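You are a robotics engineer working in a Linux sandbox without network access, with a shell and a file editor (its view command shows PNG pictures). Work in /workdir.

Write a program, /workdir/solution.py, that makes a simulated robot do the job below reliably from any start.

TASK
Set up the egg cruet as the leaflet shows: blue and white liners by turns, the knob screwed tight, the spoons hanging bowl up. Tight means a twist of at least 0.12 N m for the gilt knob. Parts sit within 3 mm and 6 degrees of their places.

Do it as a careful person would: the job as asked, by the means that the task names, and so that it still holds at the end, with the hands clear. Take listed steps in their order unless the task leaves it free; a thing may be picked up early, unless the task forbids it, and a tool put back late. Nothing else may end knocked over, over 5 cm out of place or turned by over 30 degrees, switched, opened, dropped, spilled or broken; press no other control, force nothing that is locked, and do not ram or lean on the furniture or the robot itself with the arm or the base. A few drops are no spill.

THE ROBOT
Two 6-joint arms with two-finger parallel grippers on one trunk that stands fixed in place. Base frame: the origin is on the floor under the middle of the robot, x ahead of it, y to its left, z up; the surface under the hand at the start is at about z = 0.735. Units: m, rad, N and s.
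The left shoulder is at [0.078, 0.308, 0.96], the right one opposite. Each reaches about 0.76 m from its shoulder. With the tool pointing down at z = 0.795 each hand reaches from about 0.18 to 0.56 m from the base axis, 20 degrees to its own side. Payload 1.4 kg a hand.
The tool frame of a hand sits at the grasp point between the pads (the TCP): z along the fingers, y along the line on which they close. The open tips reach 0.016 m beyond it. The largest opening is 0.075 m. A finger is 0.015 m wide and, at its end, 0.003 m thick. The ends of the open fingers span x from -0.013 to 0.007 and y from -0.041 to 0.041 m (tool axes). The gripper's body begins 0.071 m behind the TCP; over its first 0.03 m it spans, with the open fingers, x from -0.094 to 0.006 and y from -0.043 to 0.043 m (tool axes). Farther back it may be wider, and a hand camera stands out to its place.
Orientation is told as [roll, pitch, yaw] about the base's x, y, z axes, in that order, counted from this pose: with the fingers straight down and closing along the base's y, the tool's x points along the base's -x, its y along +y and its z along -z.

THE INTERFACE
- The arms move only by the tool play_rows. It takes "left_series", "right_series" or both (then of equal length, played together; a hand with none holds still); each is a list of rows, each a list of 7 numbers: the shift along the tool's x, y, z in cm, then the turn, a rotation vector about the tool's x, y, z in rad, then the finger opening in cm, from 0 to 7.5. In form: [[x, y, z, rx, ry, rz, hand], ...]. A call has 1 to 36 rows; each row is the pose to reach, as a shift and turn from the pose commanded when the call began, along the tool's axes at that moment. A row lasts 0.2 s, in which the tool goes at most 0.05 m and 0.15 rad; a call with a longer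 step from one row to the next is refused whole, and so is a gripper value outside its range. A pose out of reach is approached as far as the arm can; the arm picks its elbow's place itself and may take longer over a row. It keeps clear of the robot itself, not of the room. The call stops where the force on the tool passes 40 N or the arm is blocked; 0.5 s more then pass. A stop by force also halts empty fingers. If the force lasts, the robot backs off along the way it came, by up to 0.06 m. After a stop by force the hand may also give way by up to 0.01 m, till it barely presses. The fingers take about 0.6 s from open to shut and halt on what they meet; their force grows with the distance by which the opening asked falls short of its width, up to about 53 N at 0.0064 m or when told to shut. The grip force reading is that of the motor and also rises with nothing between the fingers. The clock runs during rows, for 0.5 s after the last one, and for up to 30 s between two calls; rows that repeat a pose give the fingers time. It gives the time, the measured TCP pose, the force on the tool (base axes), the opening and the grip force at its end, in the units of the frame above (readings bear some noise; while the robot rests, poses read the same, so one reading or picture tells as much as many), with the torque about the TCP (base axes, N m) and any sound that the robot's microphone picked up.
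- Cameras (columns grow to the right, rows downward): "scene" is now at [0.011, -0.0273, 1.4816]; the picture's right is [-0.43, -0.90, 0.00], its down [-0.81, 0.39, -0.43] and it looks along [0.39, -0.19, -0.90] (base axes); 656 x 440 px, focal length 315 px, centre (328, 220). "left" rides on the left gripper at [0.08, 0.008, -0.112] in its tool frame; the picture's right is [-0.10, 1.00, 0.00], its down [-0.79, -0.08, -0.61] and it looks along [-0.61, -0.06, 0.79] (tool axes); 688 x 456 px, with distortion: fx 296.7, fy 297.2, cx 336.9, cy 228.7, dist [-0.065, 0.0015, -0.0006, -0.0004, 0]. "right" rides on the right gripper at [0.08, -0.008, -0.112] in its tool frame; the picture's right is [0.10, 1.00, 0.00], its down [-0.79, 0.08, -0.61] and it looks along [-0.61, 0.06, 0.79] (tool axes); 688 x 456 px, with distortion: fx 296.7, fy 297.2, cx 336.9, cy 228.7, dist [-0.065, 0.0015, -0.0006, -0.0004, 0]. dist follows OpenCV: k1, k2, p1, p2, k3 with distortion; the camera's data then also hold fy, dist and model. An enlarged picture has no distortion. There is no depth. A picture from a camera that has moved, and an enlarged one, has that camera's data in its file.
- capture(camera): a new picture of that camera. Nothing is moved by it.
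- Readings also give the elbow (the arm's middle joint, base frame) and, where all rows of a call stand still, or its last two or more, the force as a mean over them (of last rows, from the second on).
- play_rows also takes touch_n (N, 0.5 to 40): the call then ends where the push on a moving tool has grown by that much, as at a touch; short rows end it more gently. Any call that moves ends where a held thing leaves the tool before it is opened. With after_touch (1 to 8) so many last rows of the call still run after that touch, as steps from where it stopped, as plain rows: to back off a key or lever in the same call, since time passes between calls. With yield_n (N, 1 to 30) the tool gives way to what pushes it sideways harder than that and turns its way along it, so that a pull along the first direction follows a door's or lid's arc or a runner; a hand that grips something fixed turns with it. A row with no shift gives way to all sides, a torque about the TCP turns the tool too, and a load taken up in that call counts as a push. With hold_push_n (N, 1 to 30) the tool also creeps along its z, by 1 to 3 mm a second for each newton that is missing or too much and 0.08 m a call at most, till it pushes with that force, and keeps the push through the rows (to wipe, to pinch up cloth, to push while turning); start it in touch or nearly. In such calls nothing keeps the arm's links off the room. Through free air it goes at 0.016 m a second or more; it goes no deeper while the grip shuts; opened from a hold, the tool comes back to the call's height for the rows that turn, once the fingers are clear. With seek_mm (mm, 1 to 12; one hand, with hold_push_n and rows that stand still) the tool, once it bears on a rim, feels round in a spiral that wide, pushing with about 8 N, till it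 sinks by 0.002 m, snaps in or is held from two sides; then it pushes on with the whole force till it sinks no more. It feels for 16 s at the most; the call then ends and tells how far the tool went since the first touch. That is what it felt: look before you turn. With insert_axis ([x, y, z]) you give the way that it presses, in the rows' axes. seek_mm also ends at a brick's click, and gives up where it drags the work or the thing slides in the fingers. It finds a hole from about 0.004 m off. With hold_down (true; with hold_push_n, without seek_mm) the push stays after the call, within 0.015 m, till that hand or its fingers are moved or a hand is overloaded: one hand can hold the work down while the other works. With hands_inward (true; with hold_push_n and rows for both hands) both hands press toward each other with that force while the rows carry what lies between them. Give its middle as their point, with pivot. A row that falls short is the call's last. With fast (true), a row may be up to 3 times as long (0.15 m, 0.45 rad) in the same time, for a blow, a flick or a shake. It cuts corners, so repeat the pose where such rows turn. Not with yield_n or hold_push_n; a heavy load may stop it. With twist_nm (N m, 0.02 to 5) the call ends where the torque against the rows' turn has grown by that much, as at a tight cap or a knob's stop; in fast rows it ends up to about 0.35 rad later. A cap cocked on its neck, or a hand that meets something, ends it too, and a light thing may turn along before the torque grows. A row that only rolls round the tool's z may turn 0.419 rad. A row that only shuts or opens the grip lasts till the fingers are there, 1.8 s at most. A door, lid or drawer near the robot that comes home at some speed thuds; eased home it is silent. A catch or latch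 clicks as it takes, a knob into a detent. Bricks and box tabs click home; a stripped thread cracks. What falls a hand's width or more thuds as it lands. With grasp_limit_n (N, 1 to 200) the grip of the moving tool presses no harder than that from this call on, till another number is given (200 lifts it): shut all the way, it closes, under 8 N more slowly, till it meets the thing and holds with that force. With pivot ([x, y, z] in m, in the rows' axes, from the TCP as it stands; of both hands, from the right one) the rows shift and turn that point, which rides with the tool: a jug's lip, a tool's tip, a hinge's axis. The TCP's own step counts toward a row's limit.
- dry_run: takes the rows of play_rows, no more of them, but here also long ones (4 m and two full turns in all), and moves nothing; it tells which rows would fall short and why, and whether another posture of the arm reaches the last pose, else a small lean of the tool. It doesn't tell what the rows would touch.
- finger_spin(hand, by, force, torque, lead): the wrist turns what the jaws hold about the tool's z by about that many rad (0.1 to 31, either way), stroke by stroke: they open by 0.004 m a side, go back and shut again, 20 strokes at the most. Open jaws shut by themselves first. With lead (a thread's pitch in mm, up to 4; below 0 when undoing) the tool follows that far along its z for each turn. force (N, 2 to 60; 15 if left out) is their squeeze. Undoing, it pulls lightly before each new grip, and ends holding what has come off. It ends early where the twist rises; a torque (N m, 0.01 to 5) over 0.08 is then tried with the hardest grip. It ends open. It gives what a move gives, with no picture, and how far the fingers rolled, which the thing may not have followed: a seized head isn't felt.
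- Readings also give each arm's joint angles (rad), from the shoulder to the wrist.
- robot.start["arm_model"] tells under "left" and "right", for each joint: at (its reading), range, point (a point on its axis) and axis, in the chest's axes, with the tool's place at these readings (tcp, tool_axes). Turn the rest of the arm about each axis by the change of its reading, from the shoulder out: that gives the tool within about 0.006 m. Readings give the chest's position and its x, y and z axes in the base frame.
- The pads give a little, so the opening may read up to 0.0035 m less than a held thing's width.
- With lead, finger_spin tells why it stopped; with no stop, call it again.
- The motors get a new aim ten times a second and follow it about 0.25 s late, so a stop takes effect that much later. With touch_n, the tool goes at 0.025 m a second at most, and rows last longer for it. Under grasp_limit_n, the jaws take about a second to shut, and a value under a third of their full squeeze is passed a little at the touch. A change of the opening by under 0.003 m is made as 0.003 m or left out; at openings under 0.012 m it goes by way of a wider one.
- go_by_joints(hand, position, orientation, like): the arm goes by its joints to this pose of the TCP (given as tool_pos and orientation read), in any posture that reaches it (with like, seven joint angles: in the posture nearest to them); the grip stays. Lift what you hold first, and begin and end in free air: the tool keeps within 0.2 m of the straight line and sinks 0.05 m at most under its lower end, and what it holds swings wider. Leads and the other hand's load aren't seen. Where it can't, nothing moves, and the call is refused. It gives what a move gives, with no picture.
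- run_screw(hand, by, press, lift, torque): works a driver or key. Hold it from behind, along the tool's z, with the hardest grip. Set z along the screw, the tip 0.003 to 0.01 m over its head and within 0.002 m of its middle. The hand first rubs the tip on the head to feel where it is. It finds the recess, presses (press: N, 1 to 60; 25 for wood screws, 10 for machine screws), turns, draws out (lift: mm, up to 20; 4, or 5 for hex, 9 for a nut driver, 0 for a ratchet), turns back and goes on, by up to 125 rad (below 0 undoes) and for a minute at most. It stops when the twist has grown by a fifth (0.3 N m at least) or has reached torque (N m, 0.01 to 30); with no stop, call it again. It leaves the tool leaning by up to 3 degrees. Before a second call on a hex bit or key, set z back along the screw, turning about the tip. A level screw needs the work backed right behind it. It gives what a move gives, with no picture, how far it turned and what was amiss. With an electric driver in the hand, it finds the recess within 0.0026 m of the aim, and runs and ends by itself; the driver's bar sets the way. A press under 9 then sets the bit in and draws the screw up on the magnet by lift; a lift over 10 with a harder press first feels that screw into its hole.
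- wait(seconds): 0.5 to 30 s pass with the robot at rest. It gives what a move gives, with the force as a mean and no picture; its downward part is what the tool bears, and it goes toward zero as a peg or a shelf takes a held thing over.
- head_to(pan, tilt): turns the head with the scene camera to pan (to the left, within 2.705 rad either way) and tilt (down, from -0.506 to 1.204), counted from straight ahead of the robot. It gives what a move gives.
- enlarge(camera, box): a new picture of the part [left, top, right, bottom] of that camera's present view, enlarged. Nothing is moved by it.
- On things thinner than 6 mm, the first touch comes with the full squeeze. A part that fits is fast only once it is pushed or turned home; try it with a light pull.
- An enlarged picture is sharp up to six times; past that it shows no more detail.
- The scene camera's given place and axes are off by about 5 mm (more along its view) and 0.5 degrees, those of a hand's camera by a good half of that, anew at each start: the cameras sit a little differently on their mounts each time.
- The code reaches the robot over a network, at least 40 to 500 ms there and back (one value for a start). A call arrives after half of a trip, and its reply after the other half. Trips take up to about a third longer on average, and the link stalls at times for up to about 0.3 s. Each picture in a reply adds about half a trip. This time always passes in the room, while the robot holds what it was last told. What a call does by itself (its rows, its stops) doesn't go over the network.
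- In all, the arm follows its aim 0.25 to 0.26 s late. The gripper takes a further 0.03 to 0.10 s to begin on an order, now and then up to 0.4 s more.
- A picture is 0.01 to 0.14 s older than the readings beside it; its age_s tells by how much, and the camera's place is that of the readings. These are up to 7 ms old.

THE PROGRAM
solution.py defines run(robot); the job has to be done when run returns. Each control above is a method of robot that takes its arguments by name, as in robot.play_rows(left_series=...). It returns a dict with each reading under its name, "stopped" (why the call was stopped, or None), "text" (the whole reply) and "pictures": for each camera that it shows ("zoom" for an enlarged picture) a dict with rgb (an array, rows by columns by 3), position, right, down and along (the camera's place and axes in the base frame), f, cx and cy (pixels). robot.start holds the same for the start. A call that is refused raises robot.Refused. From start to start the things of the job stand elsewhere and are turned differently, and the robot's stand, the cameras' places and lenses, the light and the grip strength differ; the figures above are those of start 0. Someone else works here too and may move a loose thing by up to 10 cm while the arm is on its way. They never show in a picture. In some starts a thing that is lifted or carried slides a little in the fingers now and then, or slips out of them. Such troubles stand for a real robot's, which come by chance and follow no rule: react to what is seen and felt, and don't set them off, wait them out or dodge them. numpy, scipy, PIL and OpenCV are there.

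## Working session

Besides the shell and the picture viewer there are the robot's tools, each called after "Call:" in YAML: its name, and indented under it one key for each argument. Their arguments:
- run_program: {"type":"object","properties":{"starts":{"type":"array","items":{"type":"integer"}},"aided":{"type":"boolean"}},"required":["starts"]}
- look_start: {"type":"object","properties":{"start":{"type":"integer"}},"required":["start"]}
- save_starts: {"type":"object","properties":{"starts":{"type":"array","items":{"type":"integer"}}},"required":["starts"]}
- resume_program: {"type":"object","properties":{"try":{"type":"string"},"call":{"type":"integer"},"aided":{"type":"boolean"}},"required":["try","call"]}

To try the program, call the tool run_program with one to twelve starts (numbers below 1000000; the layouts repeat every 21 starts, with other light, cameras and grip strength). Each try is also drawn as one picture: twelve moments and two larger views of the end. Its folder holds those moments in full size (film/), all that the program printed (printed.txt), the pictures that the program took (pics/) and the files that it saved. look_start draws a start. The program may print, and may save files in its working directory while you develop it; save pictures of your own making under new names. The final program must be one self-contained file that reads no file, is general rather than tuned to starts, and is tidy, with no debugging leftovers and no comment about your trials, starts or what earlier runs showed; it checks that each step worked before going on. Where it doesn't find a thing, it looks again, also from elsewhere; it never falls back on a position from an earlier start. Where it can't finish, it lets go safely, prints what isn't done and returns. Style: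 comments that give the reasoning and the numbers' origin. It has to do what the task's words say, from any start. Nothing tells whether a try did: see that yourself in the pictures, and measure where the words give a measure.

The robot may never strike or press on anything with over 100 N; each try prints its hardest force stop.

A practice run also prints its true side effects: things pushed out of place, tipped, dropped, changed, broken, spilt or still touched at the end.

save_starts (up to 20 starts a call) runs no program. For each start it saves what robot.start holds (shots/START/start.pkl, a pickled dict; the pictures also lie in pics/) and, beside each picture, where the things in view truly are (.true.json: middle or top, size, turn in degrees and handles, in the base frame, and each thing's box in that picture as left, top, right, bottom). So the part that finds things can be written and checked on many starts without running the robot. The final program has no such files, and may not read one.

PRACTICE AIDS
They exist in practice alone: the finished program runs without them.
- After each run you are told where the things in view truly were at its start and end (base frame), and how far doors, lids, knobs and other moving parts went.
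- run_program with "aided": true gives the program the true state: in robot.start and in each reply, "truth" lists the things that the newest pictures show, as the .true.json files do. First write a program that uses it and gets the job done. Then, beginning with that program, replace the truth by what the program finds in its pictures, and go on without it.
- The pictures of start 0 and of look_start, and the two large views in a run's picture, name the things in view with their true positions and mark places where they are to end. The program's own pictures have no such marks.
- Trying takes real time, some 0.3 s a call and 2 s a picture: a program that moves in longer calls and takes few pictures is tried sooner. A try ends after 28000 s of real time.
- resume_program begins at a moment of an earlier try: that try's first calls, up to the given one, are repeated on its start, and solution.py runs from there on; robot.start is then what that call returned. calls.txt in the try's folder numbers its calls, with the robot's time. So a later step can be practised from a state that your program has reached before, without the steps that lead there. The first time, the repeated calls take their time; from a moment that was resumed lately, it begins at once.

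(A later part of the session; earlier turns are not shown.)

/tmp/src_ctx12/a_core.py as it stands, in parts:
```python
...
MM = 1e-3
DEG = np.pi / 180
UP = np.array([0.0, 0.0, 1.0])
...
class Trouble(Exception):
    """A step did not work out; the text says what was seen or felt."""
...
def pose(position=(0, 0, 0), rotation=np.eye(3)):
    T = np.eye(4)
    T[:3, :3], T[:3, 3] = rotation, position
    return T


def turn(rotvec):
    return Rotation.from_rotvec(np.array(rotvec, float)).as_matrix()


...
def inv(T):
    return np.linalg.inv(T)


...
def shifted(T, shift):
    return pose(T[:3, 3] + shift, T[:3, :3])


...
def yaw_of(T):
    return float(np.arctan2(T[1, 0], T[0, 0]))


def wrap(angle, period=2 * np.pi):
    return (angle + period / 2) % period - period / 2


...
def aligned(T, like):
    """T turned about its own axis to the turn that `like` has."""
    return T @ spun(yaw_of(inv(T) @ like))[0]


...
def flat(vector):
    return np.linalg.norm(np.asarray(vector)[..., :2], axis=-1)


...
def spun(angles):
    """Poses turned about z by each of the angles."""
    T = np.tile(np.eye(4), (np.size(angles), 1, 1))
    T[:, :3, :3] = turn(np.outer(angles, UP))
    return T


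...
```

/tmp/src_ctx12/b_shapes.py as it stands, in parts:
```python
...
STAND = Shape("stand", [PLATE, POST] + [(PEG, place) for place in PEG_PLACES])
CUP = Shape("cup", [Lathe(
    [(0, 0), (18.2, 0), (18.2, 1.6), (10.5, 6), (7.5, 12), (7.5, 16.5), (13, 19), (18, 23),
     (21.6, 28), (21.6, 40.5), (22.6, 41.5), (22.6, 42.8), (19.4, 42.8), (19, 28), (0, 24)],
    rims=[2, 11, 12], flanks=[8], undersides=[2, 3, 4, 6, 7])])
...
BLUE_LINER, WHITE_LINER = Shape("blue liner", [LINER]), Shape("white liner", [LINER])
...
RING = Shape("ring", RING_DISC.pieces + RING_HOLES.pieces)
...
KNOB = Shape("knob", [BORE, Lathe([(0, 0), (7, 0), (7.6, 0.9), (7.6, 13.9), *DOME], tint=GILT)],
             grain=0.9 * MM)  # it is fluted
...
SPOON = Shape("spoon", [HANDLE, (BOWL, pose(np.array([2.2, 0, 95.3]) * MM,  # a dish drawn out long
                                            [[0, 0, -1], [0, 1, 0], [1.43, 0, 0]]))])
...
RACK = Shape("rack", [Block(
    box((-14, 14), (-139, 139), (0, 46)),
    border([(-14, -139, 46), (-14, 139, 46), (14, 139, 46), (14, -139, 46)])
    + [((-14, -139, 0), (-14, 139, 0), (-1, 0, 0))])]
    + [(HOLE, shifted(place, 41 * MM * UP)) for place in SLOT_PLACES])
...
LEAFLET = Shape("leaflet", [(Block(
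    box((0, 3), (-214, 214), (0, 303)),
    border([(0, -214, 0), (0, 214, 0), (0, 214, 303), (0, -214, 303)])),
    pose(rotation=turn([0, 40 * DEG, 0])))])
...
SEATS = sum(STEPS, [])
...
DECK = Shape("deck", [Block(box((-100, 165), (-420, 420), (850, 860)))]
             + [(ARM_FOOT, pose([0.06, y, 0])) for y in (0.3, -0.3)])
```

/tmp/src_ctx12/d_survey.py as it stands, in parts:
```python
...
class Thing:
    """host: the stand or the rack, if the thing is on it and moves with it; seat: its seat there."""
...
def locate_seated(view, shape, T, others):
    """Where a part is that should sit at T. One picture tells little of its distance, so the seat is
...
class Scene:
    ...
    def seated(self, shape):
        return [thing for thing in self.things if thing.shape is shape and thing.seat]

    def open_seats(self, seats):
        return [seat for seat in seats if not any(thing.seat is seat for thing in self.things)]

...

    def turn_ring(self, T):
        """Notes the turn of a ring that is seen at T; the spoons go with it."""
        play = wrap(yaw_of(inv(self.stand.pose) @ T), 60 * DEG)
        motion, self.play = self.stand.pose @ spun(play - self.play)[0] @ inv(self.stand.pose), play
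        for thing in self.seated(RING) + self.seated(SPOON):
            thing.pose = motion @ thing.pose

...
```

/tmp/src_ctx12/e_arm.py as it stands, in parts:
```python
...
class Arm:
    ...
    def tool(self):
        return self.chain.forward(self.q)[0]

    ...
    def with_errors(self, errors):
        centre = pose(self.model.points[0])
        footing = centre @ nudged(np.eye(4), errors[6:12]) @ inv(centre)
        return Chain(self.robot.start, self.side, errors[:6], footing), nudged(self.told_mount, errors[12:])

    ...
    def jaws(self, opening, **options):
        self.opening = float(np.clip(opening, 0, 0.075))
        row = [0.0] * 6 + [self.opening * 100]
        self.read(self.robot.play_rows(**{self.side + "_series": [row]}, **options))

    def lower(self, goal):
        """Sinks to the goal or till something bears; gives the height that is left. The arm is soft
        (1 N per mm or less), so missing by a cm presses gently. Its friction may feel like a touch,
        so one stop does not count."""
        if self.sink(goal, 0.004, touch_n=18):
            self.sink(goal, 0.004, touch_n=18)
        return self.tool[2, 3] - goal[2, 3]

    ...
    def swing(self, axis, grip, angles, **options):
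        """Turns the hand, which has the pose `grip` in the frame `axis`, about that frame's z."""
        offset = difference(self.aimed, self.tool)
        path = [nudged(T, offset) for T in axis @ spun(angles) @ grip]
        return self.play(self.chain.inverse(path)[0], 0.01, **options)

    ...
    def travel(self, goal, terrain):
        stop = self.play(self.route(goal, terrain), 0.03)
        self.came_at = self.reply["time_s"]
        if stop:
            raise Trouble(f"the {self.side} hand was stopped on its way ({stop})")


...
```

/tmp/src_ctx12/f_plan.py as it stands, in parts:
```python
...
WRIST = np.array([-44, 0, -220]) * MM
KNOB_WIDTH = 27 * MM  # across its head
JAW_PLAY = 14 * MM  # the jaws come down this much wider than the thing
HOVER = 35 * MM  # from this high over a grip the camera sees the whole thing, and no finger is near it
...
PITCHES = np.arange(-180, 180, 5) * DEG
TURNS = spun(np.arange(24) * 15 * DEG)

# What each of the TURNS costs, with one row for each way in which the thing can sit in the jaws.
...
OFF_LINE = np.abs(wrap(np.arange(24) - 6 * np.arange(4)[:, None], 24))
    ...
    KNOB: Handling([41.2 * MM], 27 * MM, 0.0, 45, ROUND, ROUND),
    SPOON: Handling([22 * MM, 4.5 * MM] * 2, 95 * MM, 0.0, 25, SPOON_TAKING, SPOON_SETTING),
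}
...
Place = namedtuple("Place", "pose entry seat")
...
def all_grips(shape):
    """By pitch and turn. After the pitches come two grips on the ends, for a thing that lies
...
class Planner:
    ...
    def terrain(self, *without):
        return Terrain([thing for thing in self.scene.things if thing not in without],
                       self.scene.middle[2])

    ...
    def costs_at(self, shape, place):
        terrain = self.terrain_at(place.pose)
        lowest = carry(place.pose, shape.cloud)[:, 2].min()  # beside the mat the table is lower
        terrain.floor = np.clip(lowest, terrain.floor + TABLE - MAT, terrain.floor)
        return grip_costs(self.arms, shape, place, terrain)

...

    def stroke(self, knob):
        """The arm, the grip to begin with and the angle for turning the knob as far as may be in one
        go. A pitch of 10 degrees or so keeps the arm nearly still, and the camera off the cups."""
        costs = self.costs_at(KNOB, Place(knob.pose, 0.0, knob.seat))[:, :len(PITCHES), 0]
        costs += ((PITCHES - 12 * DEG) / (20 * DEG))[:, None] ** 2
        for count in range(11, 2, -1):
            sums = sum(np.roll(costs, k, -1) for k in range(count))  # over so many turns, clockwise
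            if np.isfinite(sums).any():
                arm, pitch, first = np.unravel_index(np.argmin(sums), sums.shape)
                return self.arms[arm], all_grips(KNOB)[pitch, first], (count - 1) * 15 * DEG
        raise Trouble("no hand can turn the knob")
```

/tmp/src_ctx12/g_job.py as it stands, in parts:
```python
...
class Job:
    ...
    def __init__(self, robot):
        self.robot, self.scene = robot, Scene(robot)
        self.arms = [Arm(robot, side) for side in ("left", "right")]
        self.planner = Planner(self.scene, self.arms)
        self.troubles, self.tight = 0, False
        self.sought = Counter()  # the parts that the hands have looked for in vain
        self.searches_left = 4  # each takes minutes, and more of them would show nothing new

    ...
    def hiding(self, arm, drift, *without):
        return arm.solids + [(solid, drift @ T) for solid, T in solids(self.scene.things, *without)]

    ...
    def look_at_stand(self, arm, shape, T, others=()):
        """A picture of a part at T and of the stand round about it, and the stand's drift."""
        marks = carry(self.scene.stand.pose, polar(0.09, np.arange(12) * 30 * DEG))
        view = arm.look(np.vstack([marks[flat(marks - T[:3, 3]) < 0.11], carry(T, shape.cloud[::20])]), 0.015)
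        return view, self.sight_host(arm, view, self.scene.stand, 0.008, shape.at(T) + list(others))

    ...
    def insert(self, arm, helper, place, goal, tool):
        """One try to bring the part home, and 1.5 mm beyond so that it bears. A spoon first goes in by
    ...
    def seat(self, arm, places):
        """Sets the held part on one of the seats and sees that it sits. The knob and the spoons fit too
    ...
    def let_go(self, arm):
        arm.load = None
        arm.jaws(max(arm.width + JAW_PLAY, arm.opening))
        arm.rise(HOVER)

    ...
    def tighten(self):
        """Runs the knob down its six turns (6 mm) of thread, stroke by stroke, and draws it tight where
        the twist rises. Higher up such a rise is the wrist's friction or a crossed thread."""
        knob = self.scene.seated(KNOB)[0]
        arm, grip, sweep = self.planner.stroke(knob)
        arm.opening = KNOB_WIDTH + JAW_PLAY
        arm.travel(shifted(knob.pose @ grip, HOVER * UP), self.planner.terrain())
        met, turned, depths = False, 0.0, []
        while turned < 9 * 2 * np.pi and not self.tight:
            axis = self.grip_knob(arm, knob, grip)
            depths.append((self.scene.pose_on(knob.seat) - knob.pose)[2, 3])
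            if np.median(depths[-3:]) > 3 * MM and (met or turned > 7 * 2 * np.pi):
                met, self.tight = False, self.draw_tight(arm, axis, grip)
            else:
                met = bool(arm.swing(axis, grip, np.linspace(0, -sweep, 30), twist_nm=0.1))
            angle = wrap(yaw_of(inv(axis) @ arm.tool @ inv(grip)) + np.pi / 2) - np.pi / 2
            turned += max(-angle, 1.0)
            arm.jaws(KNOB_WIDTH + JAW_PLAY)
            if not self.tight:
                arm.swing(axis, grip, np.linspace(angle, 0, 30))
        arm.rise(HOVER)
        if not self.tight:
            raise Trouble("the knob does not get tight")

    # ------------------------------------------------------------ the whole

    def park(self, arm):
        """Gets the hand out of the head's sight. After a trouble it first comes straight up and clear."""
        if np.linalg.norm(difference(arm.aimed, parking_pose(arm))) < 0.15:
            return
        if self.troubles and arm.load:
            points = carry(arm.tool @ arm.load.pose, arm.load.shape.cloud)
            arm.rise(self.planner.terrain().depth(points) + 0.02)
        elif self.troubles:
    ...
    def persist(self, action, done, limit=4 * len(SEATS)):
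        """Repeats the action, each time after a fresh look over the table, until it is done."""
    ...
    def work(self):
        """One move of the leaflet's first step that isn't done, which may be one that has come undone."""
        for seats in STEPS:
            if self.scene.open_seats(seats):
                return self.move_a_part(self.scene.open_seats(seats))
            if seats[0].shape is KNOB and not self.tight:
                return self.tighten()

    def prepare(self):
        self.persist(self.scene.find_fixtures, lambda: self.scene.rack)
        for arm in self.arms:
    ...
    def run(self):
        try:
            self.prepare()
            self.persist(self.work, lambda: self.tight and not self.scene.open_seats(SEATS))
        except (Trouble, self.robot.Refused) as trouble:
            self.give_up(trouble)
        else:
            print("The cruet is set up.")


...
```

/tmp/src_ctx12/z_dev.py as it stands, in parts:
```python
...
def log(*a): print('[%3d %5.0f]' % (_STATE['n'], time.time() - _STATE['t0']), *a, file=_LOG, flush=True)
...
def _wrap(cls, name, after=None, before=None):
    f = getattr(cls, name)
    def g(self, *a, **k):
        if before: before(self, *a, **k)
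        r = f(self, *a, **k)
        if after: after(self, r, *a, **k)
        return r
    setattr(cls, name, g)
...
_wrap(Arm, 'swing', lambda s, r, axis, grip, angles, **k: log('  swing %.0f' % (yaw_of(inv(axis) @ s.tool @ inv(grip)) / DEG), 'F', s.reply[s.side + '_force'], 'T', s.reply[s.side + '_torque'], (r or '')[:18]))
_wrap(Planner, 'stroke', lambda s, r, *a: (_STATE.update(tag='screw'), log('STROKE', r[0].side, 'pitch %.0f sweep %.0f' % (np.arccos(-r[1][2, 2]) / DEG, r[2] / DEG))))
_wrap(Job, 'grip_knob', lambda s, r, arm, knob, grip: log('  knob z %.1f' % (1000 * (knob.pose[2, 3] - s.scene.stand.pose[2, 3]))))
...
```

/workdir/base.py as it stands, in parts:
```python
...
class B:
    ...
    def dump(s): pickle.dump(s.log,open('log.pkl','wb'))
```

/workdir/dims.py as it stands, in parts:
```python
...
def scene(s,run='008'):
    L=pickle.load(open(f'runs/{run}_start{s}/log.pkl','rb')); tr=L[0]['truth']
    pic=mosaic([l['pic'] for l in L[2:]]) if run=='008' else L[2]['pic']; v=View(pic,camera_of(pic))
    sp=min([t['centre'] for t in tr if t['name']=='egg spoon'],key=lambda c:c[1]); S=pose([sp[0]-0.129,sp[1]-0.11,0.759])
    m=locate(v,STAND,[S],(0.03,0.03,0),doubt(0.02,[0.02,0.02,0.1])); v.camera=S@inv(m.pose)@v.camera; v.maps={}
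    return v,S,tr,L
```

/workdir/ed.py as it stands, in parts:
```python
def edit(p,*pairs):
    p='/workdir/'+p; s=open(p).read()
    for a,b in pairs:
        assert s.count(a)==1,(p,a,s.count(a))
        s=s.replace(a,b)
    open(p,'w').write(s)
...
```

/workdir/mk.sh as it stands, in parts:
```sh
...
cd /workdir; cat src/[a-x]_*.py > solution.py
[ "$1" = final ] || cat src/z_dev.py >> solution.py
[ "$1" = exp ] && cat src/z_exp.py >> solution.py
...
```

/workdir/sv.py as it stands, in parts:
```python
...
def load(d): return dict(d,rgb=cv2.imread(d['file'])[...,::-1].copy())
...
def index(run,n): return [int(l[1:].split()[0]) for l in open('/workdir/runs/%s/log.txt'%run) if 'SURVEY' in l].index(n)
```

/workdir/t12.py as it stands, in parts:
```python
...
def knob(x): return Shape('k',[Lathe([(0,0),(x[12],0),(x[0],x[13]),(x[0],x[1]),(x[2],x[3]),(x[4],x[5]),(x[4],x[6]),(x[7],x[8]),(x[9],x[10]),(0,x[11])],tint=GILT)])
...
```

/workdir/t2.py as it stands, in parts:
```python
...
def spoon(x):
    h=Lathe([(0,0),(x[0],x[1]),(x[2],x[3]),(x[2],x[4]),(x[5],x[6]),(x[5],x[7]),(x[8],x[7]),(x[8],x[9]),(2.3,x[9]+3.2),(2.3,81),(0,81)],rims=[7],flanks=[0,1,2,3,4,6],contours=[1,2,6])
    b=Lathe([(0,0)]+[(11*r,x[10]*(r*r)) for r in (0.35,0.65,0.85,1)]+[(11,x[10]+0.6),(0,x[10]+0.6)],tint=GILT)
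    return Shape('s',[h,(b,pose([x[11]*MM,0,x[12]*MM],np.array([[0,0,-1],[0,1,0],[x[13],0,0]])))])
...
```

```bash
cd /workdir; cat src/c_vision.py; cat src/z_exp.py; cat rec.py
```

```text
# ---------------------------------------------------------------- finding shapes in pictures

def camera_of(picture):
    axes = np.c_[picture["right"], picture["down"], picture["along"]]
    return pose(picture["position"], turn(rotvec(axes)))


class View:
    """A picture without distortion and the pose of its camera (x right, y down, z along)."""

    BINS = 16  # directions of an edge that the coarse search tells apart

    def __init__(self, picture, camera):
        self.camera, self.f = camera, picture["f"]
        self.centre = np.array([picture["cx"], picture["cy"]]) - 0.5
        self.size = np.array(picture["rgb"].shape[1::-1])
        rgb = cv2.GaussianBlur(picture["rgb"].astype(np.float32), (0, 0), 0.8)
        r, g, b = cv2.split(rgb)
        # Gilt swallows blue, whatever it mirrors; so does wood, but that is redder.
        gilt = np.maximum(0.55 * (g - b - 0.7 * np.maximum(r - g, 0)) / (g + b + 20), -0.02)
        self.layers = np.dstack([rgb, cv2.GaussianBlur(gilt, (0, 0), 0.8)])
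        self.maps = {}

    def pixels(self, points):
        seen = carry(inv(self.camera), points)
        return self.centre + self.f * seen[..., :2] / np.maximum(seen[..., 2:], 0.01)

    def pixels_per_metre(self, point):
        return self.f / max(carry(inv(self.camera), point)[2], 0.01)

    def on_level(self, pixels, z):
        """Where the pixels' rays meet the level z."""
        slopes = (np.atleast_2d(pixels) - self.centre) / self.f
        rays = np.c_[slopes, np.ones(len(slopes))] @ self.camera[:3, :3].T
        return self.camera[:3, 3] + rays * (z - self.camera[2, 3]) / rays[:, 2:]

    def colours(self, pixels):
        return cv2.remap(self.layers, np.float32(pixels), None, cv2.INTER_LINEAR,
                         borderMode=cv2.BORDER_REPLICATE)

    @staticmethod
    def strength(change, brightness, tint):
        """How clear an edge is, from the layers' change over two pixels outward. The factors
        make a faint but sure edge of either kind come out near 0.1."""
        if tint == GILT:
            return -4.5 * change[..., 3]
        size = np.sqrt(np.einsum("...i,...i", change[..., :3], change[..., :3]) / 3)
        if tint == DARK:
            size = size * (change[..., :3].max(-1) > 0)
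        return size / (brightness + 20)

    def edge_map(self, tint, slack):
        """For each direction and pixel, in percent: is there such an edge within `slack` pixels? Speckle
        and glitter have edges everywhere, so half of the neighbourhood's mean is taken off."""
        if (tint, slack) not in self.maps:
            dx, dy = (cv2.Sobel(self.layers, -1, *order, scale=0.25) for order in ((1, 0), (0, 1)))
            brightness = cv2.blur(self.layers[..., 1], (9, 9))
            count = self.BINS // 2 if tint == PLAIN else self.BINS
            raw = [self.strength(np.float32(np.cos(a)) * dx + np.float32(np.sin(a)) * dy,
                                 brightness, tint)
                   for a in np.arange(count) * 2 * np.pi / self.BINS]
            maps = []
            for k, across in enumerate(raw):
                clear = np.maximum(across - np.abs(raw[(k + self.BINS // 4) % count]), 0)
                clear = cv2.dilate(clear / (clear + 0.1), np.ones((2 * slack + 1,) * 2))
                maps.append(clear - 0.5 * cv2.blur(clear, (8 * slack + 9,) * 2))
            self.maps[tint, slack] = np.int8(np.round(100 * np.array(maps)))
        return self.maps[tint, slack]

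    def nearest_edges(self, pixels, normals, tints, reach):
        """Searches `reach` pixels either way along each normal. Gives the distance to the best
        edge there, near ones being preferred, and its strength."""
        step = max(0.5, reach / 16)
        offsets = np.arange(-np.ceil(reach / step) - 1, np.ceil(reach / step) + 2) * step
        line, wide = pixels[:, None] + offsets[:, None] * normals[:, None], max(1, step)
        outer, inner = (self.colours(line + s * wide * normals[:, None]) for s in (1, -1))
        brightness = outer[..., :3].mean((1, 2))[:, None]
        edge = np.zeros(line.shape[:2])
        for tint in np.unique(tints):
            rows = tints == tint
            edge[rows] = self.strength((outer - inner)[rows], brightness[rows], tint)
        before, here, after = edge[:, :-2], edge[:, 1:-1], edge[:, 2:]
        peaks = np.where((here > before) & (here >= after), np.maximum(here, 0), 0)
        best = np.argmax(peaks / (peaks + 0.2) * np.exp(-0.7 * (offsets[1:-1] / reach) ** 2), 1)
        before, here, after, peaks = (v[np.arange(len(best)), best]
                                      for v in (before, here, after, peaks))
        between = 0.5 * (before - after) / np.minimum(before - 2 * here + after, -1e-9)
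        return offsets[1:-1][best] + step * np.clip(between, -0.5, 0.5), peaks

    def outline(self, shape, T, others=(), spacing=2.0 * MM):
        """The shape's edge points that are in sight (in its own frame), their outward normals in
        the picture, and their tints. `others` are (solid, pose) pairs that may hide them."""
        eye, found = self.camera[:3, 3], []
        for solid, place in shape.at(T):
            points, runs, outs = solid.edges(carry(inv(place), eye), spacing, tilt_of(T) > 40 * DEG)
            outs = outs @ inv(place)[:3, :3]
            found.append(np.c_[carry(place, points), runs @ place[:3, :3].T,
                               outs / np.linalg.norm(outs, axis=1, keepdims=True),
                               np.full(len(points), solid.tint)])
        found = np.vstack(found)
        pixels = self.pixels(found[:, :3])
        found = found[np.all((pixels > 3) & (pixels < self.size - 4), axis=1)]
        lifted = found[:, :3] + 0.7 * MM * found[:, 6:9]  # off the surface, or it would hide itself
        found = found[~self.covered(lifted, shape.at(T) + list(others))]
        points, runs, outs, tints = np.split(found, [3, 6, 9], axis=1)
        pixels = self.pixels(points)
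        normals = (self.pixels(points + 1e-4 * runs) - pixels)[:, ::-1] * [1, -1]
        normals /= np.linalg.norm(normals, axis=1, keepdims=True) + 1e-12
        normals[np.sum(normals * (self.pixels(points + 1e-4 * outs) - pixels), 1) < 0] *= -1
        return carry(inv(T), points), normals, tints[:, 0].astype(int)

    def covered(self, points, others):
        """Which of the points are hidden by any of the (solid, pose) pairs."""
        hidden = np.zeros(len(points), bool)
        for solid, place in others:
            hidden |= solid.hides(carry(inv(place), points), carry(inv(place), self.camera[:3, 3]))
        return hidden

    def clarity(self, shape, T, others):
        """How well the picture's edges run along the shape's outline (1 at best), in the direction where
        they do so least. Speckle has edges in all directions, and a table's edge in one only."""
        points, normals, _ = self.outline(shape, T, others)
        dx, dy = (cv2.Sobel(self.layers[..., :3], -1, *order, scale=0.25) for order in ((1, 0), (0, 1)))
        column, row = np.round(self.pixels(carry(T, points))).astype(int).T
        xx, xy, yy, brightness = (cv2.GaussianBlur(image.mean(2), (0, 0), 1.5)[row, column]
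                                  for image in (dx * dx, dx * dy, dy * dy, self.layers[..., :3]))
        x, y = normals.T
        grain = 0.03 * (brightness + 20)
        agreement = ((xx - yy) * (x * x - y * y) + 4 * xy * x * y) / (xx + yy + grain ** 2)
        return eigvalsh((normals.T * agreement) @ normals, normals.T @ normals + 2 * np.eye(2))[0]

    def differs(self, earlier, points):
        """Which of the points (in rows and columns) look different in an earlier picture from the same
        place. Grain alone makes a difference of 0.025 at the most."""
        now, then = (view.colours(view.pixels(points))[..., :3] for view in (self, earlier))
        return np.abs(now - then).max(2) > 0.04 * ((now + then).mean(2) + 40)

    def has_changed(self, earlier, shape, T):
        return self.differs(earlier, carry(T, shape.cloud[None, ::5])).mean() > 0.25

    def gilt_cover(self, points):
        """The area that the points cover on gilt, less that which they cover elsewhere."""
        cell = 2 * MM * self.pixels_per_metre(points.mean(0))
        cells = np.unique(np.round(self.pixels(points) / cell), axis=0)
        return np.sign(self.colours(cells[None] * cell)[0, :, 3] - 0.06).sum() * (cell / self.f) ** 2

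    def scan(self, shape, T, shifts, stride, others=()):
        """A coarse score for the shape at T moved by each of the shifts, which lie stride apart."""
        points, normals, tints = self.outline(shape, T, others, spacing=4 * MM)
        if len(points) < 8:
            return np.zeros(len(shifts))
        chosen = np.unique(np.linspace(0, len(points) - 1, 120).astype(int))
        points, normals, tints = points[chosen], normals[chosen], tints[chosen]
        seen = (np.float32(carry(inv(self.camera) @ T, points)).T[:, None]
                + np.float32(shifts @ self.camera[:3, :3]).T[..., None])
        column, row = (np.clip(seen[i] / seen[2] * np.float32(self.f) + np.float32(self.centre[i])
                               + 0.5, 0, self.size[i] - 1).astype(np.int32) for i in (0, 1))
        bins = np.round(np.arctan2(*normals.T[::-1]) * self.BINS / (2 * np.pi)).astype(int)
        slack = 2 ** int(np.log2(max(0.6 * stride * self.pixels_per_metre(T[:3, 3]), 1)))
        total = 0
        for tint in np.unique(tints):
            maps, own = self.edge_map(tint, slack), tints == tint
            total = total + maps[bins[own] % len(maps), row[:, own], column[:, own]].sum(1)
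        return total / (100 * len(points))


Match = namedtuple("Match", "pose score doubt")  # score: 0 to 1; doubt: the pose's covariance


def doubt(shift, tilt, axes=np.eye(3), lever=np.zeros(3)):
    """The covariance of a pose from its spreads along and about the given axes. The turns are
    about a point from which `lever` leads to the pose's origin."""
    spread = np.kron(np.eye(2), axes) * np.r_[np.broadcast_to(shift, 3), np.broadcast_to(tilt, 3)]
    spread[:3] += np.cross(spread[3:].T, lever).T
    return spread @ spread.T


def fit(sights, shape, T, reach, expected, spread):
    """Moves the shape from T till its edges lie on those in the pictures. `sights` are pairs of a
    view and the solids that may hide the shape in it. The search starts `reach` (m) wide and
    narrows; what the pictures leave open is settled by the expected pose and its covariance."""
    prior, rounds = inv(spread), max(0, int(np.ceil(np.log(reach / shape.grain) / np.log(1.5))))
    for round_, reach in enumerate(reach / 1.5 ** np.minimum(np.arange(rounds + 2), rounds)):
        if round_ % 3 == 0:
            outlines = [view.outline(shape, T, others) for view, others in sights]
        slopes, gaps, weights, widths, scores = [], [], [], [], []
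        for (view, _), (points, normals, tints) in zip(sights, outlines):
            if len(points) < 8:
                continue
            points = carry(T, points)
            pixels, seen = view.pixels(points), carry(inv(view.camera), points)
            width = max(1.5, reach * view.f / seen[:, 2].mean())
            gap, strength = view.nearest_edges(pixels, normals, tints, width)
            push = np.c_[normals, -np.sum(normals * seen[:, :2], 1) / seen[:, 2]]
            push = (push * view.f / seen[:, 2:]) @ view.camera[:3, :3].T
            slopes.append(np.c_[push, np.cross(points - T[:3, 3], push)])
            gaps.append(gap)
            weights.append(strength ** 2 / (strength ** 2 + 0.06 ** 2))
            widths.append(np.full(len(gap), 0.4 * width))
            scores.append(weights[-1] * (np.abs(gap) < 0.7 * width))
        if not slopes:
            return Match(T, 0.0, spread)
        slope, gap, weight, width = map(np.concatenate, (slopes, gaps, weights, widths))
        change, off = np.zeros(6), difference(expected, T)
        for _ in range(3):  # neighbouring points err alike, so each counts as a quarter only
            trust = 0.25 * weight / (width ** 2 + (gap - slope @ change) ** 2)
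            normal = slope.T @ (slope * trust[:, None]) + prior
            change = np.linalg.solve(normal, slope.T @ (trust * gap) + prior @ off)
        T = nudged(T, change)
    scores = np.concatenate(scores)  # a handful of points may match anything
    return Match(T, float(scores.sum() / max(len(scores), 30)), inv(normal))


def peaks_of(places, scores, count, apart):
    """The indices of the best scores whose places are at least `apart` from each other."""
    chosen, scores = [], np.array(scores, float)
    while len(chosen) < count and scores.max(initial=0) > 0:
        chosen.append(int(np.argmax(scores)))
        scores[np.linalg.norm(places - places[chosen[-1]], axis=1) < apart] = 0
    return chosen


def lattice(stride, *half_widths):
    axes = [np.arange(-int(half / stride), int(half / stride) + 1) * stride for half in half_widths]
    return np.stack(np.meshgrid(*axes), -1).reshape(-1, len(axes))


def locate_from(sights, shape, guesses, window, spread, tries=3):
    """The best match of the shape near any of the guessed poses; window holds the half widths of
    the search along x, y and z."""
    stride = max(1.5 * MM, max(window) / 20)
    shifts = lattice(stride, *window)
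    scores = [sum(view.scan(shape, T, shifts, stride, others) for view, others in sights) for T in guesses]
    best = Match(guesses[0], 0.0, spread)
    starts = [(row[k], shifted(T, shifts[k])) for T, row in zip(guesses, scores)
              for k in peaks_of(shifts, row, tries, 2.5 * stride)]
    for _, T in sorted(starts, key=lambda start: -start[0])[:tries]:
        best = max(best, fit(sights, shape, T, 1.5 * stride, T, spread), key=lambda match: match.score)
    return best


def locate(view, shape, guesses, window, spread, others=(), tries=3):
    return locate_from([(view, others)], shape, guesses, window, spread, tries)


def tied(sights, shape, T, window):
    """Pictures from several places of a hand disagree by some mm. Searches each for the shape, which
    stays turned as at T. Gives the sights with their cameras shifted till they agree, and that pose."""
    places = [locate(view, shape, [T], window, doubt(3 * MM, 0.002), others).pose[:3, 3]
              for view, others in sights]
    middle, sights = np.mean(places, 0), [(copy(view), others) for view, others in sights]
    for (view, _), place in zip(sights, places):
        view.camera = shifted(view.camera, middle - place)
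    return sights, pose(middle, T[:3, :3])


def locate_part(view, shape, guesses, window, spread, others=(), tries=3):
    """As locate, with a second search for what a first one may miss: the turn of the ring's small holes."""
    match = locate(view, shape, guesses, window, spread, others, tries)
    if shape is not RING:
        return match
    guesses = match.pose @ spun(np.arange(-30, 30, 3) * DEG)
    return max(match, locate(view, shape, guesses, [3 * MM] * 3, spread, others, tries),
               key=lambda option: option.score)


def fit_across(first, second, shape, T, spread):
    """One picture tells little of a thing's distance and of its lean along the line of sight. A second
    one from the side is searched for just these two. Then the thing is fitted to both."""
    middle = carry(T, shape.middle)
    ray = unit(middle - first[0].camera[:3, 3])
    shifts = lattice(0.5 * MM, 20 * MM, 2 * MM) @ [ray, T[:3, 2]]
    leans = [swung(T, middle, a * DEG * unit(np.cross(ray, T[:3, 2]))) for a in range(-40, 41)]
    scores = np.array([second[0].scan(shape, lean, shifts, 0.5 * MM, second[1]) for lean in leans])
    i, j = np.unravel_index(np.argmax(scores), scores.shape)
    T = shifted(leans[i], shifts[j])
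    return fit([first, second], shape, T, 0.8 * MM, T, spread)._replace(score=scores.max())


def mosaic(pictures):
    """Joins enlargements of one view. Their borders fade into each other and so make no edges."""
    f = min(p["f"] for p in pictures)
    corners = np.array([(np.array([[0, 0], p["rgb"].shape[1::-1]]) - [p["cx"], p["cy"]]) * f / p["f"]
                        for p in pictures])
    centre = -corners[:, 0].min(0)
    size = tuple(np.ceil(corners[:, 1].max(0) + centre).astype(int))
    total = 0
    for p, (corner, _) in zip(pictures, corners):
        rows, columns = (np.minimum(np.arange(n), np.arange(n)[::-1]) + 1e-2 for n in p["rgb"].shape[:2])
        weight = np.float32(np.outer(rows, columns))[..., None]
        scale = f / p["f"]
        place = np.c_[scale * np.eye(2), corner + centre + 0.5 * scale - 0.5]
        total = total + cv2.warpAffine(np.dstack([p["rgb"] * weight, weight]), place, size)
    return dict(pictures[0], rgb=total[..., :3] / (total[..., 3:] + 1e-9), f=f,
                cx=centre[0], cy=centre[1])
def experiment(robot, drops={('cup', 2): 'tilt', ('liner', 2): 'way', ('ring', 0): 'way', ('knob', 0): 'way', ('spoon', 0): 'low', ('spoon', 2): 'way', ('spoon', 4): 'way'}):
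    rng = np.random.default_rng(int(abs(robot.start['left_tool_pos'][0] * 1e4 + robot.start['right_tool_pos'][1] * 1e4)))
    job, seat, drops = Job(robot), Job.seat, dict(drops)
    def dropping(self, arm, places):
        kind = arm.load.shape.name.split()[-1]
        mode = drops.pop((kind, sum(1 for t in self.scene.things if t.seat and t.shape.name.endswith(kind))), None)
        if not mode: return seat(self, arm, places)
        place, goal = self.best_goal(arm, places)
        if mode == 'tilt':
            arm.rise(0.02)
            for a in rng.permutation([-50, 50]):
                T = swung(arm.aimed, arm.tool[:3, 3], a * DEG * arm.tool[:3, 1])
                if arm.chain.inverse(T)[1][0] > 0 and self.planner.terrain().room(T[None], hand_cloud(50))[0] > 0.005: arm.glide(T); break
        elif mode == 'way':
            way = arm.route(shifted(goal, (place.entry + 0.018) * UP) @ inv(arm.load.pose), self.planner.terrain())
            arm.play(way[:int(rng.uniform(0.1, 0.6) * len(way))], 0.03)
        log('NOTE DROP', kind, mode, ptxt(arm.tool @ arm.load.pose), 'stand', ptxt(self.scene.stand.pose))
        arm.load = None; arm.jaws(arm.width + 0.006); arm.jaws(0)
        raise Trouble('dropped')
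    Job.seat = dropping
    job.run()
import sys
from dev import *
def piece(key):
    if key is None: return None
    name,i=key
    return (hand_shape(0) if name=='hand' else globals()[name]).pieces[i][0]
def load(run): return pickle.load(open(glob.glob('/workdir/runs/%s*/rec.pkl'%run)[0],'rb'))
def unpack(r):
    pic=dict(r['lens'],rgb=cv2.imdecode(r['jpg'],1))
    view=View(pic,r['camera']); view.picture=pic
    shape=Shape(r['name'],[(piece(k),T) for k,T in r['pieces'] if k is not None])
    others=[(piece(k),T) for k,T in r['others'] if k is not None]
    return view,shape,others
def show(r,guess=True,im=None,raw=False):
    view,shape,others=unpack(r)
    if im is None: im=view.picture['rgb'].copy()
    if raw: return im
    if guess: im=draw(view,[(shape,r['guesses'][len(r['guesses'])//2])],im,col=(0,160,255),others=others)
    return draw(view,[(shape,r['pose'])],im,others=others)
if __name__=='__main__':
    R=load(sys.argv[1]); ims=[]
    guess='-g' in sys.argv
    ids=[a for a in sys.argv[2:] if a[0]!='-']
    for k in ids:
        im=None
        for j in k.rstrip('r').split('+'): r=R[int(j)]; im=show(r,guess,im,k.endswith('r'))
        cv2.putText(im,'#%s %s %.2f'%(k,r['name'],r['score']),(5,22),0,0.7,(255,255,0),2)
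        ims.append(cv2.resize(im,(688,456)))
    n=1 if len(ims)==1 else 2 if len(ims)<=4 else 3
    while len(ims)%n: ims.append(np.zeros_like(ims[0]))
    im=np.vstack([np.hstack(ims[i:i+n]) for i in range(0,len(ims),n)])
    if n==3: im=cv2.resize(im,None,fx=0.75,fy=0.75,interpolation=cv2.INTER_AREA)
    cv2.imwrite('pics/r.png',im[...,::-1])
```

```bash
cd /workdir; cat > /tmp/p1.py <<'E'
import sys; sys.path.insert(0,'/workdir')
from ed import *
edit('src/f_plan.py',
('''    def stroke(self, knob):
        """The arm, the grip to begin with and the angle for turning the knob as far as may be in one
        go. A pitch of 10 degrees or so keeps the arm nearly still, and the camera off the cups."""
        costs = self.costs_at(KNOB, Place(knob.pose, 0.0, knob.seat))[:, :len(PITCHES), 0]
        costs += ((PITCHES - 12 * DEG) / (20 * DEG))[:, None] ** 2
        for count in range(11, 2, -1):
            sums = sum(np.roll(costs, k, -1) for k in range(count))  # over so many turns, clockwise
            if np.isfinite(sums).any():
                arm, pitch, first = np.unravel_index(np.argmin(sums), sums.shape)
                return self.arms[arm], all_grips(KNOB)[pitch, first], (count - 1) * 15 * DEG
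        raise Trouble("no hand can turn the knob")
''','''    def stroke(self, thing, angle):
        """For turning a seated part about its axis: the arm, the grip to begin with, and how much of the
        angle it can do in one go. A pitch of 10 degrees or so keeps the arm nearly still, and the camera
        off the cups. A spoon is taken by the faces of its bowl."""
        shape, way = thing.shape, 1 if angle > 0 else -1
        costs = self.costs_at(shape, Place(thing.pose, 0.0, thing.seat))[:, :len(PITCHES), -1]
        costs += ((PITCHES - 12 * DEG) / (20 * DEG))[:, None] ** 2
        taking = np.where(OFF_LINE[1::2].min(0) == 0, 0, np.inf) if shape is SPOON else 0
        for count in range(max(round(abs(angle) / STEP), 1), 0, -1):
            sums = taking + sum(np.roll(costs, -way * k, -1) for k in range(count + 1))
            if np.isfinite(sums).any():
                arm, pitch, first = np.unravel_index(np.argmin(sums), sums.shape)
                return self.arms[arm], all_grips(shape)[pitch, first], way * count * STEP
        raise Trouble(f"no hand can turn the {shape.name}")
'''),
('''TURNS = spun(np.arange(24) * 15 * DEG)
''','''STEP = 15 * DEG
TURNS = spun(np.arange(24) * STEP)
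'''))
edit('src/g_job.py',
('arm, grip, sweep = self.planner.stroke(knob)','arm, grip, sweep = self.planner.stroke(knob, -150 * DEG)'),
('np.linspace(0, -sweep, 30), twist_nm','np.linspace(0, sweep, 30), twist_nm'),
('''    # ------------------------------------------------------------ the whole
''','''    # ------------------------------------------------------------ turning the spoons outward

    def sight_hanging(self, arm, spoon):
        """Notes how the spoon is turned, and gives its pose as the hand sees it."""
        view, drift = self.look_at_stand(arm, SPOON, spoon.pose)
        match = locate_seated(view, SPOON, drift @ spoon.pose, self.hiding(arm, drift, spoon))
        if match.score < 0.3:
            self.scene.things.remove(spoon)
            raise Trouble("the spoon does not hang where it did")
        spoon.pose = aligned(spoon.pose, inv(drift) @ match.pose)
        return aligned(pose(match.pose[:3, 3], drift[:3, :3]), match.pose)

    def turn_spoon(self, spoon):
        """One stroke toward the leaflet's turn. The camera, which lies between the fingers' planes, sees
        the bowl edge on and so tells its turn best."""
        arm, grip, sweep = self.planner.stroke(spoon, self.scene.turn_left(spoon))
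        arm.opening, planned = BOWL_DEPTH + JAW_PLAY, spoon.pose
        arm.travel(shifted(planned @ grip, HOVER * UP), self.planner.terrain())
        axis = self.sight_hanging(arm, spoon)
        if abs(yaw_of(inv(planned) @ spoon.pose)) > 20 * DEG:
            return
        angle = self.scene.turn_left(spoon)
        if abs(angle) > 0 * DEG:
            if arm.lower(axis @ grip) > 6 * MM:
                raise Trouble("the fingers met something on their way down to the spoon")
            arm.jaws(0, grasp_limit_n=12)
            angle = np.clip(wrap(angle - sweep), -STEP, STEP) + sweep
            arm.swing(axis, grip, np.linspace(0, angle, 30))
            spoon.pose = spoon.pose @ spun(angle)[0]
            self.let_go(arm)
            self.sight_hanging(arm, spoon)
        self.strokes[spoon] += 1
        spoon.inspected = abs(self.scene.turn_left(spoon)) < 4 * DEG or self.strokes[spoon] >= 3

    # ------------------------------------------------------------ the whole
'''),
('''                return self.tighten()

''','''                return self.tighten()
        self.turn_spoon(self.scene.askew()[0])

'''),
('''lambda: self.tight and not self.scene.open_seats(SEATS))''','''
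                         lambda: self.tight and not self.scene.open_seats(SEATS) + self.scene.askew())'''),
('''        self.searches_left = 4''','''        self.strokes = Counter()
        self.searches_left = 4'''),
)
edit('src/g_job.py',('self.persist(self.work, \n','self.persist(self.work,\n'))
edit('src/d_survey.py',
('''    def turn_ring(self, T):''','''    def turn_left(self, spoon):
        """By how much a hanging spoon has to be turned for its hollow to face outward."""
        return yaw_of(inv(spoon.pose) @ self.stand.pose @ spoon.seat.place)

    def askew(self):
        return [spoon for spoon in self.seated(SPOON) if not spoon.inspected]

    def turn_ring(self, T):'''))
edit('src/f_plan.py',
('''KNOB_WIDTH = 27 * MM  # across its head
''','''KNOB_WIDTH, BOWL_DEPTH = 27 * MM, 4.5 * MM  # across the knob's head, and between a spoon's faces
'''),
('[22 * MM, 4.5 * MM] * 2','[22 * MM, BOWL_DEPTH] * 2'))
edit('src/z_dev.py',
('''_wrap(Planner, 'stroke', lambda s, r, *a: (_STATE.update(tag='screw'), log('STROKE', r[0].side, 'pitch %.0f sweep %.0f' % (np.arccos(-r[1][2, 2]) / DEG, r[2] / DEG))))''',
'''_wrap(Planner, 'stroke', lambda s, r, thing, angle: (_STATE.update(tag='screw' if thing.shape is KNOB else 'spin'), log('STROKE', thing.shape.name, r[0].side, 'pitch %.0f sweep %.0f of %.0f' % (np.arccos(-r[1][2, 2]) / DEG, r[2] / DEG, angle / DEG))))
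def _true_turn(scene, spoon):
    truth = _STATE.get('truth') or []
    truth = truth.get('things', []) if isinstance(truth, dict) else truth
    near = [t for t in truth if t['name'] == 'egg spoon' and flat(np.array(t['centre']) - spoon.middle) < 0.02]
    ring = [t['yaw'] for t in truth if t['name'] == 'spoon ring']
    return (near[0]['yaw'], near[0]['tilt'], ring) if near else None
def _hung(s, r, arm, spoon):
    t = _true_turn(s.scene, spoon); _REC[-1].update(true=t, nominal=s.scene.stand.pose @ spoon.seat.place, believed=spoon.pose, tool=arm.tool, side=arm.side)
    log('SPIN', SEATS.index(spoon.seat) - 14, 'left %.1f' % (s.scene.turn_left(spoon) / DEG), 'yaw %.1f' % (yaw_of(spoon.pose) / DEG), 'hand %.1f' % (wrap(np.arctan2(arm.tool[1, 1], arm.tool[0, 1]) - yaw_of(r), np.pi) / DEG), 'true', t, 'score %.2f' % _REC[-1]['score'], '#%d' % (len(_REC) - 1))
_wrap(Job, 'sight_hanging', _hung)
_SHAPES = {s.name: s for s in (STAND, CUP, BLUE_LINER, WHITE_LINER, RING, KNOB, SPOON, RACK, LEAFLET, DECK)}
def _dump(job, *a):
    if _STATE.get('dumped'): return
    _STATE['dumped'] = True; sc = job.scene; log('NOTE dump at time', _STATE['reply'].get('time_s'))
    pickle.dump(dict(start=job.robot.start, scene={k: getattr(sc, k) for k in ('correction', 'lens', 'play', 'middle')},
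                     things=[(t.shape.name, t.pose, t.host and t.host.shape.name, t.seat and [s is t.seat for s in SEATS].index(True)) for t in sc.things],
                     arms=[{k: v for k, v in vars(a).items() if k not in ('robot', 'model', 'chain')} for a in job.arms]), open('state.pkl', 'wb'))
_wrap(Job, 'turn_spoon', None, _dump)
def restored(robot, path):
    d = pickle.load(open(path, 'rb')); robot.start = d['start']; job = Job(robot); sc = job.scene; vars(sc).update(d['scene']); job.tight = _STATE['dumped'] = True
    sc.things = [Thing(_SHAPES[n], T, h, None if k is None else SEATS[k]) for n, T, h, k in d['things']]
    by = {t.shape.name: t for t in sc.things}; sc.stand, sc.rack = by['stand'], by['rack']
    for t in sc.things: t.host = t.host and by[t.host]
    for a, v in zip(job.arms, d['arms']): vars(a).update(v); a.chain = a.with_errors(a.errors)[0]
    return job'''),
("SEATS.index(spoon.seat) - 14","[s is spoon.seat for s in SEATS].index(True) - 14"))
E
python /tmp/p1.py; ./mk.sh; cat feas.py | head -40; cat dev.py | head -20
```

```text
2388 solution.py
from dev import *
class R: pass
def layout(s):
    tr=json.load(open(glob.glob(f'shots/{s}/pics/*scene.true.json')[0]))['things']
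    for f in glob.glob(f'shots/{s}/pics/*.true.json'):
        for t in json.load(open(f))['things']:
            if not any(np.allclose(t['centre'],u['centre']) for u in tr): tr.append(t)
    try: tr=pickle.load(open(f'runs/008_start{s}/log.pkl','rb'))[0]['truth']
    except: pass
    sp=min([t['centre'] for t in tr if t['name']=='egg spoon'],key=lambda c:c[1]); S=pose([sp[0]-0.129,sp[1]-0.11,0.759])
    r=R(); r.start=pickle.load(open(f'shots/{s}/start.pkl','rb'))
    sc=Scene(r); sc.stand=Thing(STAND,S); sc.rack=Thing(RACK,pose([sp[0],sp[1]+0.125,0.743])); sc.middle=S[:3,3]+MAT*UP
    sc.things+=[sc.stand,sc.rack]+[Thing(SPOON,sc.rack.pose@p,sc.rack) for p in SLOT_PLACES]
    for t in tr:
        sh={'silver':CUP,'blue':BLUE_LINER,'white':WHITE_LINER,'spoon':RING}.get(t['name'].split()[0])
        if sh: sc.things.append(Thing(sh,pose([*t['centre'][:2],t['foot_top_z'][0]+(0.005 if t['tilt'] else 0)],turn((t['yaw']+30)*DEG*UP))))
    return sc,[Arm(r,'left'),Arm(r,'right')]
def desc(p):
    turn_=yaw_of(p.grip@pose(rotation=FINGERS_DOWN))/DEG
    return '%s%+.0f%s/%.1f%s'%(p.arm.side[0],np.arctan2(p.grip[2,0]*-1,-p.grip[2,2])/DEG,'y%.0f'%turn_ if p.thing.shape is SPOON else '',p.cost,'' if p.place.seat else '*')
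def seat_all(sc,steps):
    for seats in steps:
        for seat in seats:
            l=sc.loose(seat.shape)
            if l: sc.things.remove(l[0])
            sc.things.append(Thing(seat.shape,sc.stand.pose@seat.place,sc.stand,seat))
if __name__=='__main__':
  for s in map(int,sys.argv[2:]):
    t0=time.time(); sc,arms=layout(s); P=Planner(sc,arms); out=[]
    for k,seats in enumerate(STEPS):
        if str(k) not in sys.argv[1]: seat_all(sc,[seats]); continue
        out.append('|')
        while sc.open_seats(seats):
            try: p=P.next_move(sc.open_seats(seats),0)
            except Trouble as e: out.append(str(e)); break
            out.append(desc(p)); p.thing.pose=p.place.pose; p.thing.seat=p.place.seat; p.thing.host=sc.stand if p.place.seat else None
    print(s,sc.stand.pose[:2,3].round(2),' '.join(out),'%.0fs'%(time.time()-t0),flush=True)
import glob,pickle,json,time,sys
for f in sorted(glob.glob('/workdir/src/[a-x]_*.py')): exec(compile(open(f).read(),f,'exec'))
from vis import grid,loadpic
np.set_printoptions(precision=4,suppress=True,linewidth=170)
def draw(view,items,im=None,k=1,col=(255,0,0),others=()):
    if im is None:
        im=np.clip(view.layers[...,:3],0,255).astype(np.uint8)
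        if k!=1: im=cv2.resize(im,None,fx=k,fy=k,interpolation=cv2.INTER_CUBIC)
        im=np.ascontiguousarray(im)
    for shape,T in items:
        P,N,t=view.outline(shape,T,others)
        for p in (view.pixels(carry(T,P))+0.5)*k-0.5: cv2.circle(im,(int(round(p[0]*16)),int(round(p[1]*16))),12,col,-1,cv2.LINE_AA,4)
    return im
def crop(view,im,P,half,k=1,out=300):
    p=(view.pixels(P)+0.5)*k; h=int(half*view.pixels_per_metre(P)*k)
    return cv2.resize(cv2.getRectSubPix(im,(2*h,2*h),(float(p[0]),float(p[1]))),(out,out),interpolation=cv2.INTER_AREA if 2*h>out else cv2.INTER_CUBIC)
def ptxt(T): return '%s tilt %.1f yaw %.1f'%((T[:3,3]*1000).round(1),tilt_of(T)/DEG,yaw_of(T)/DEG)
```

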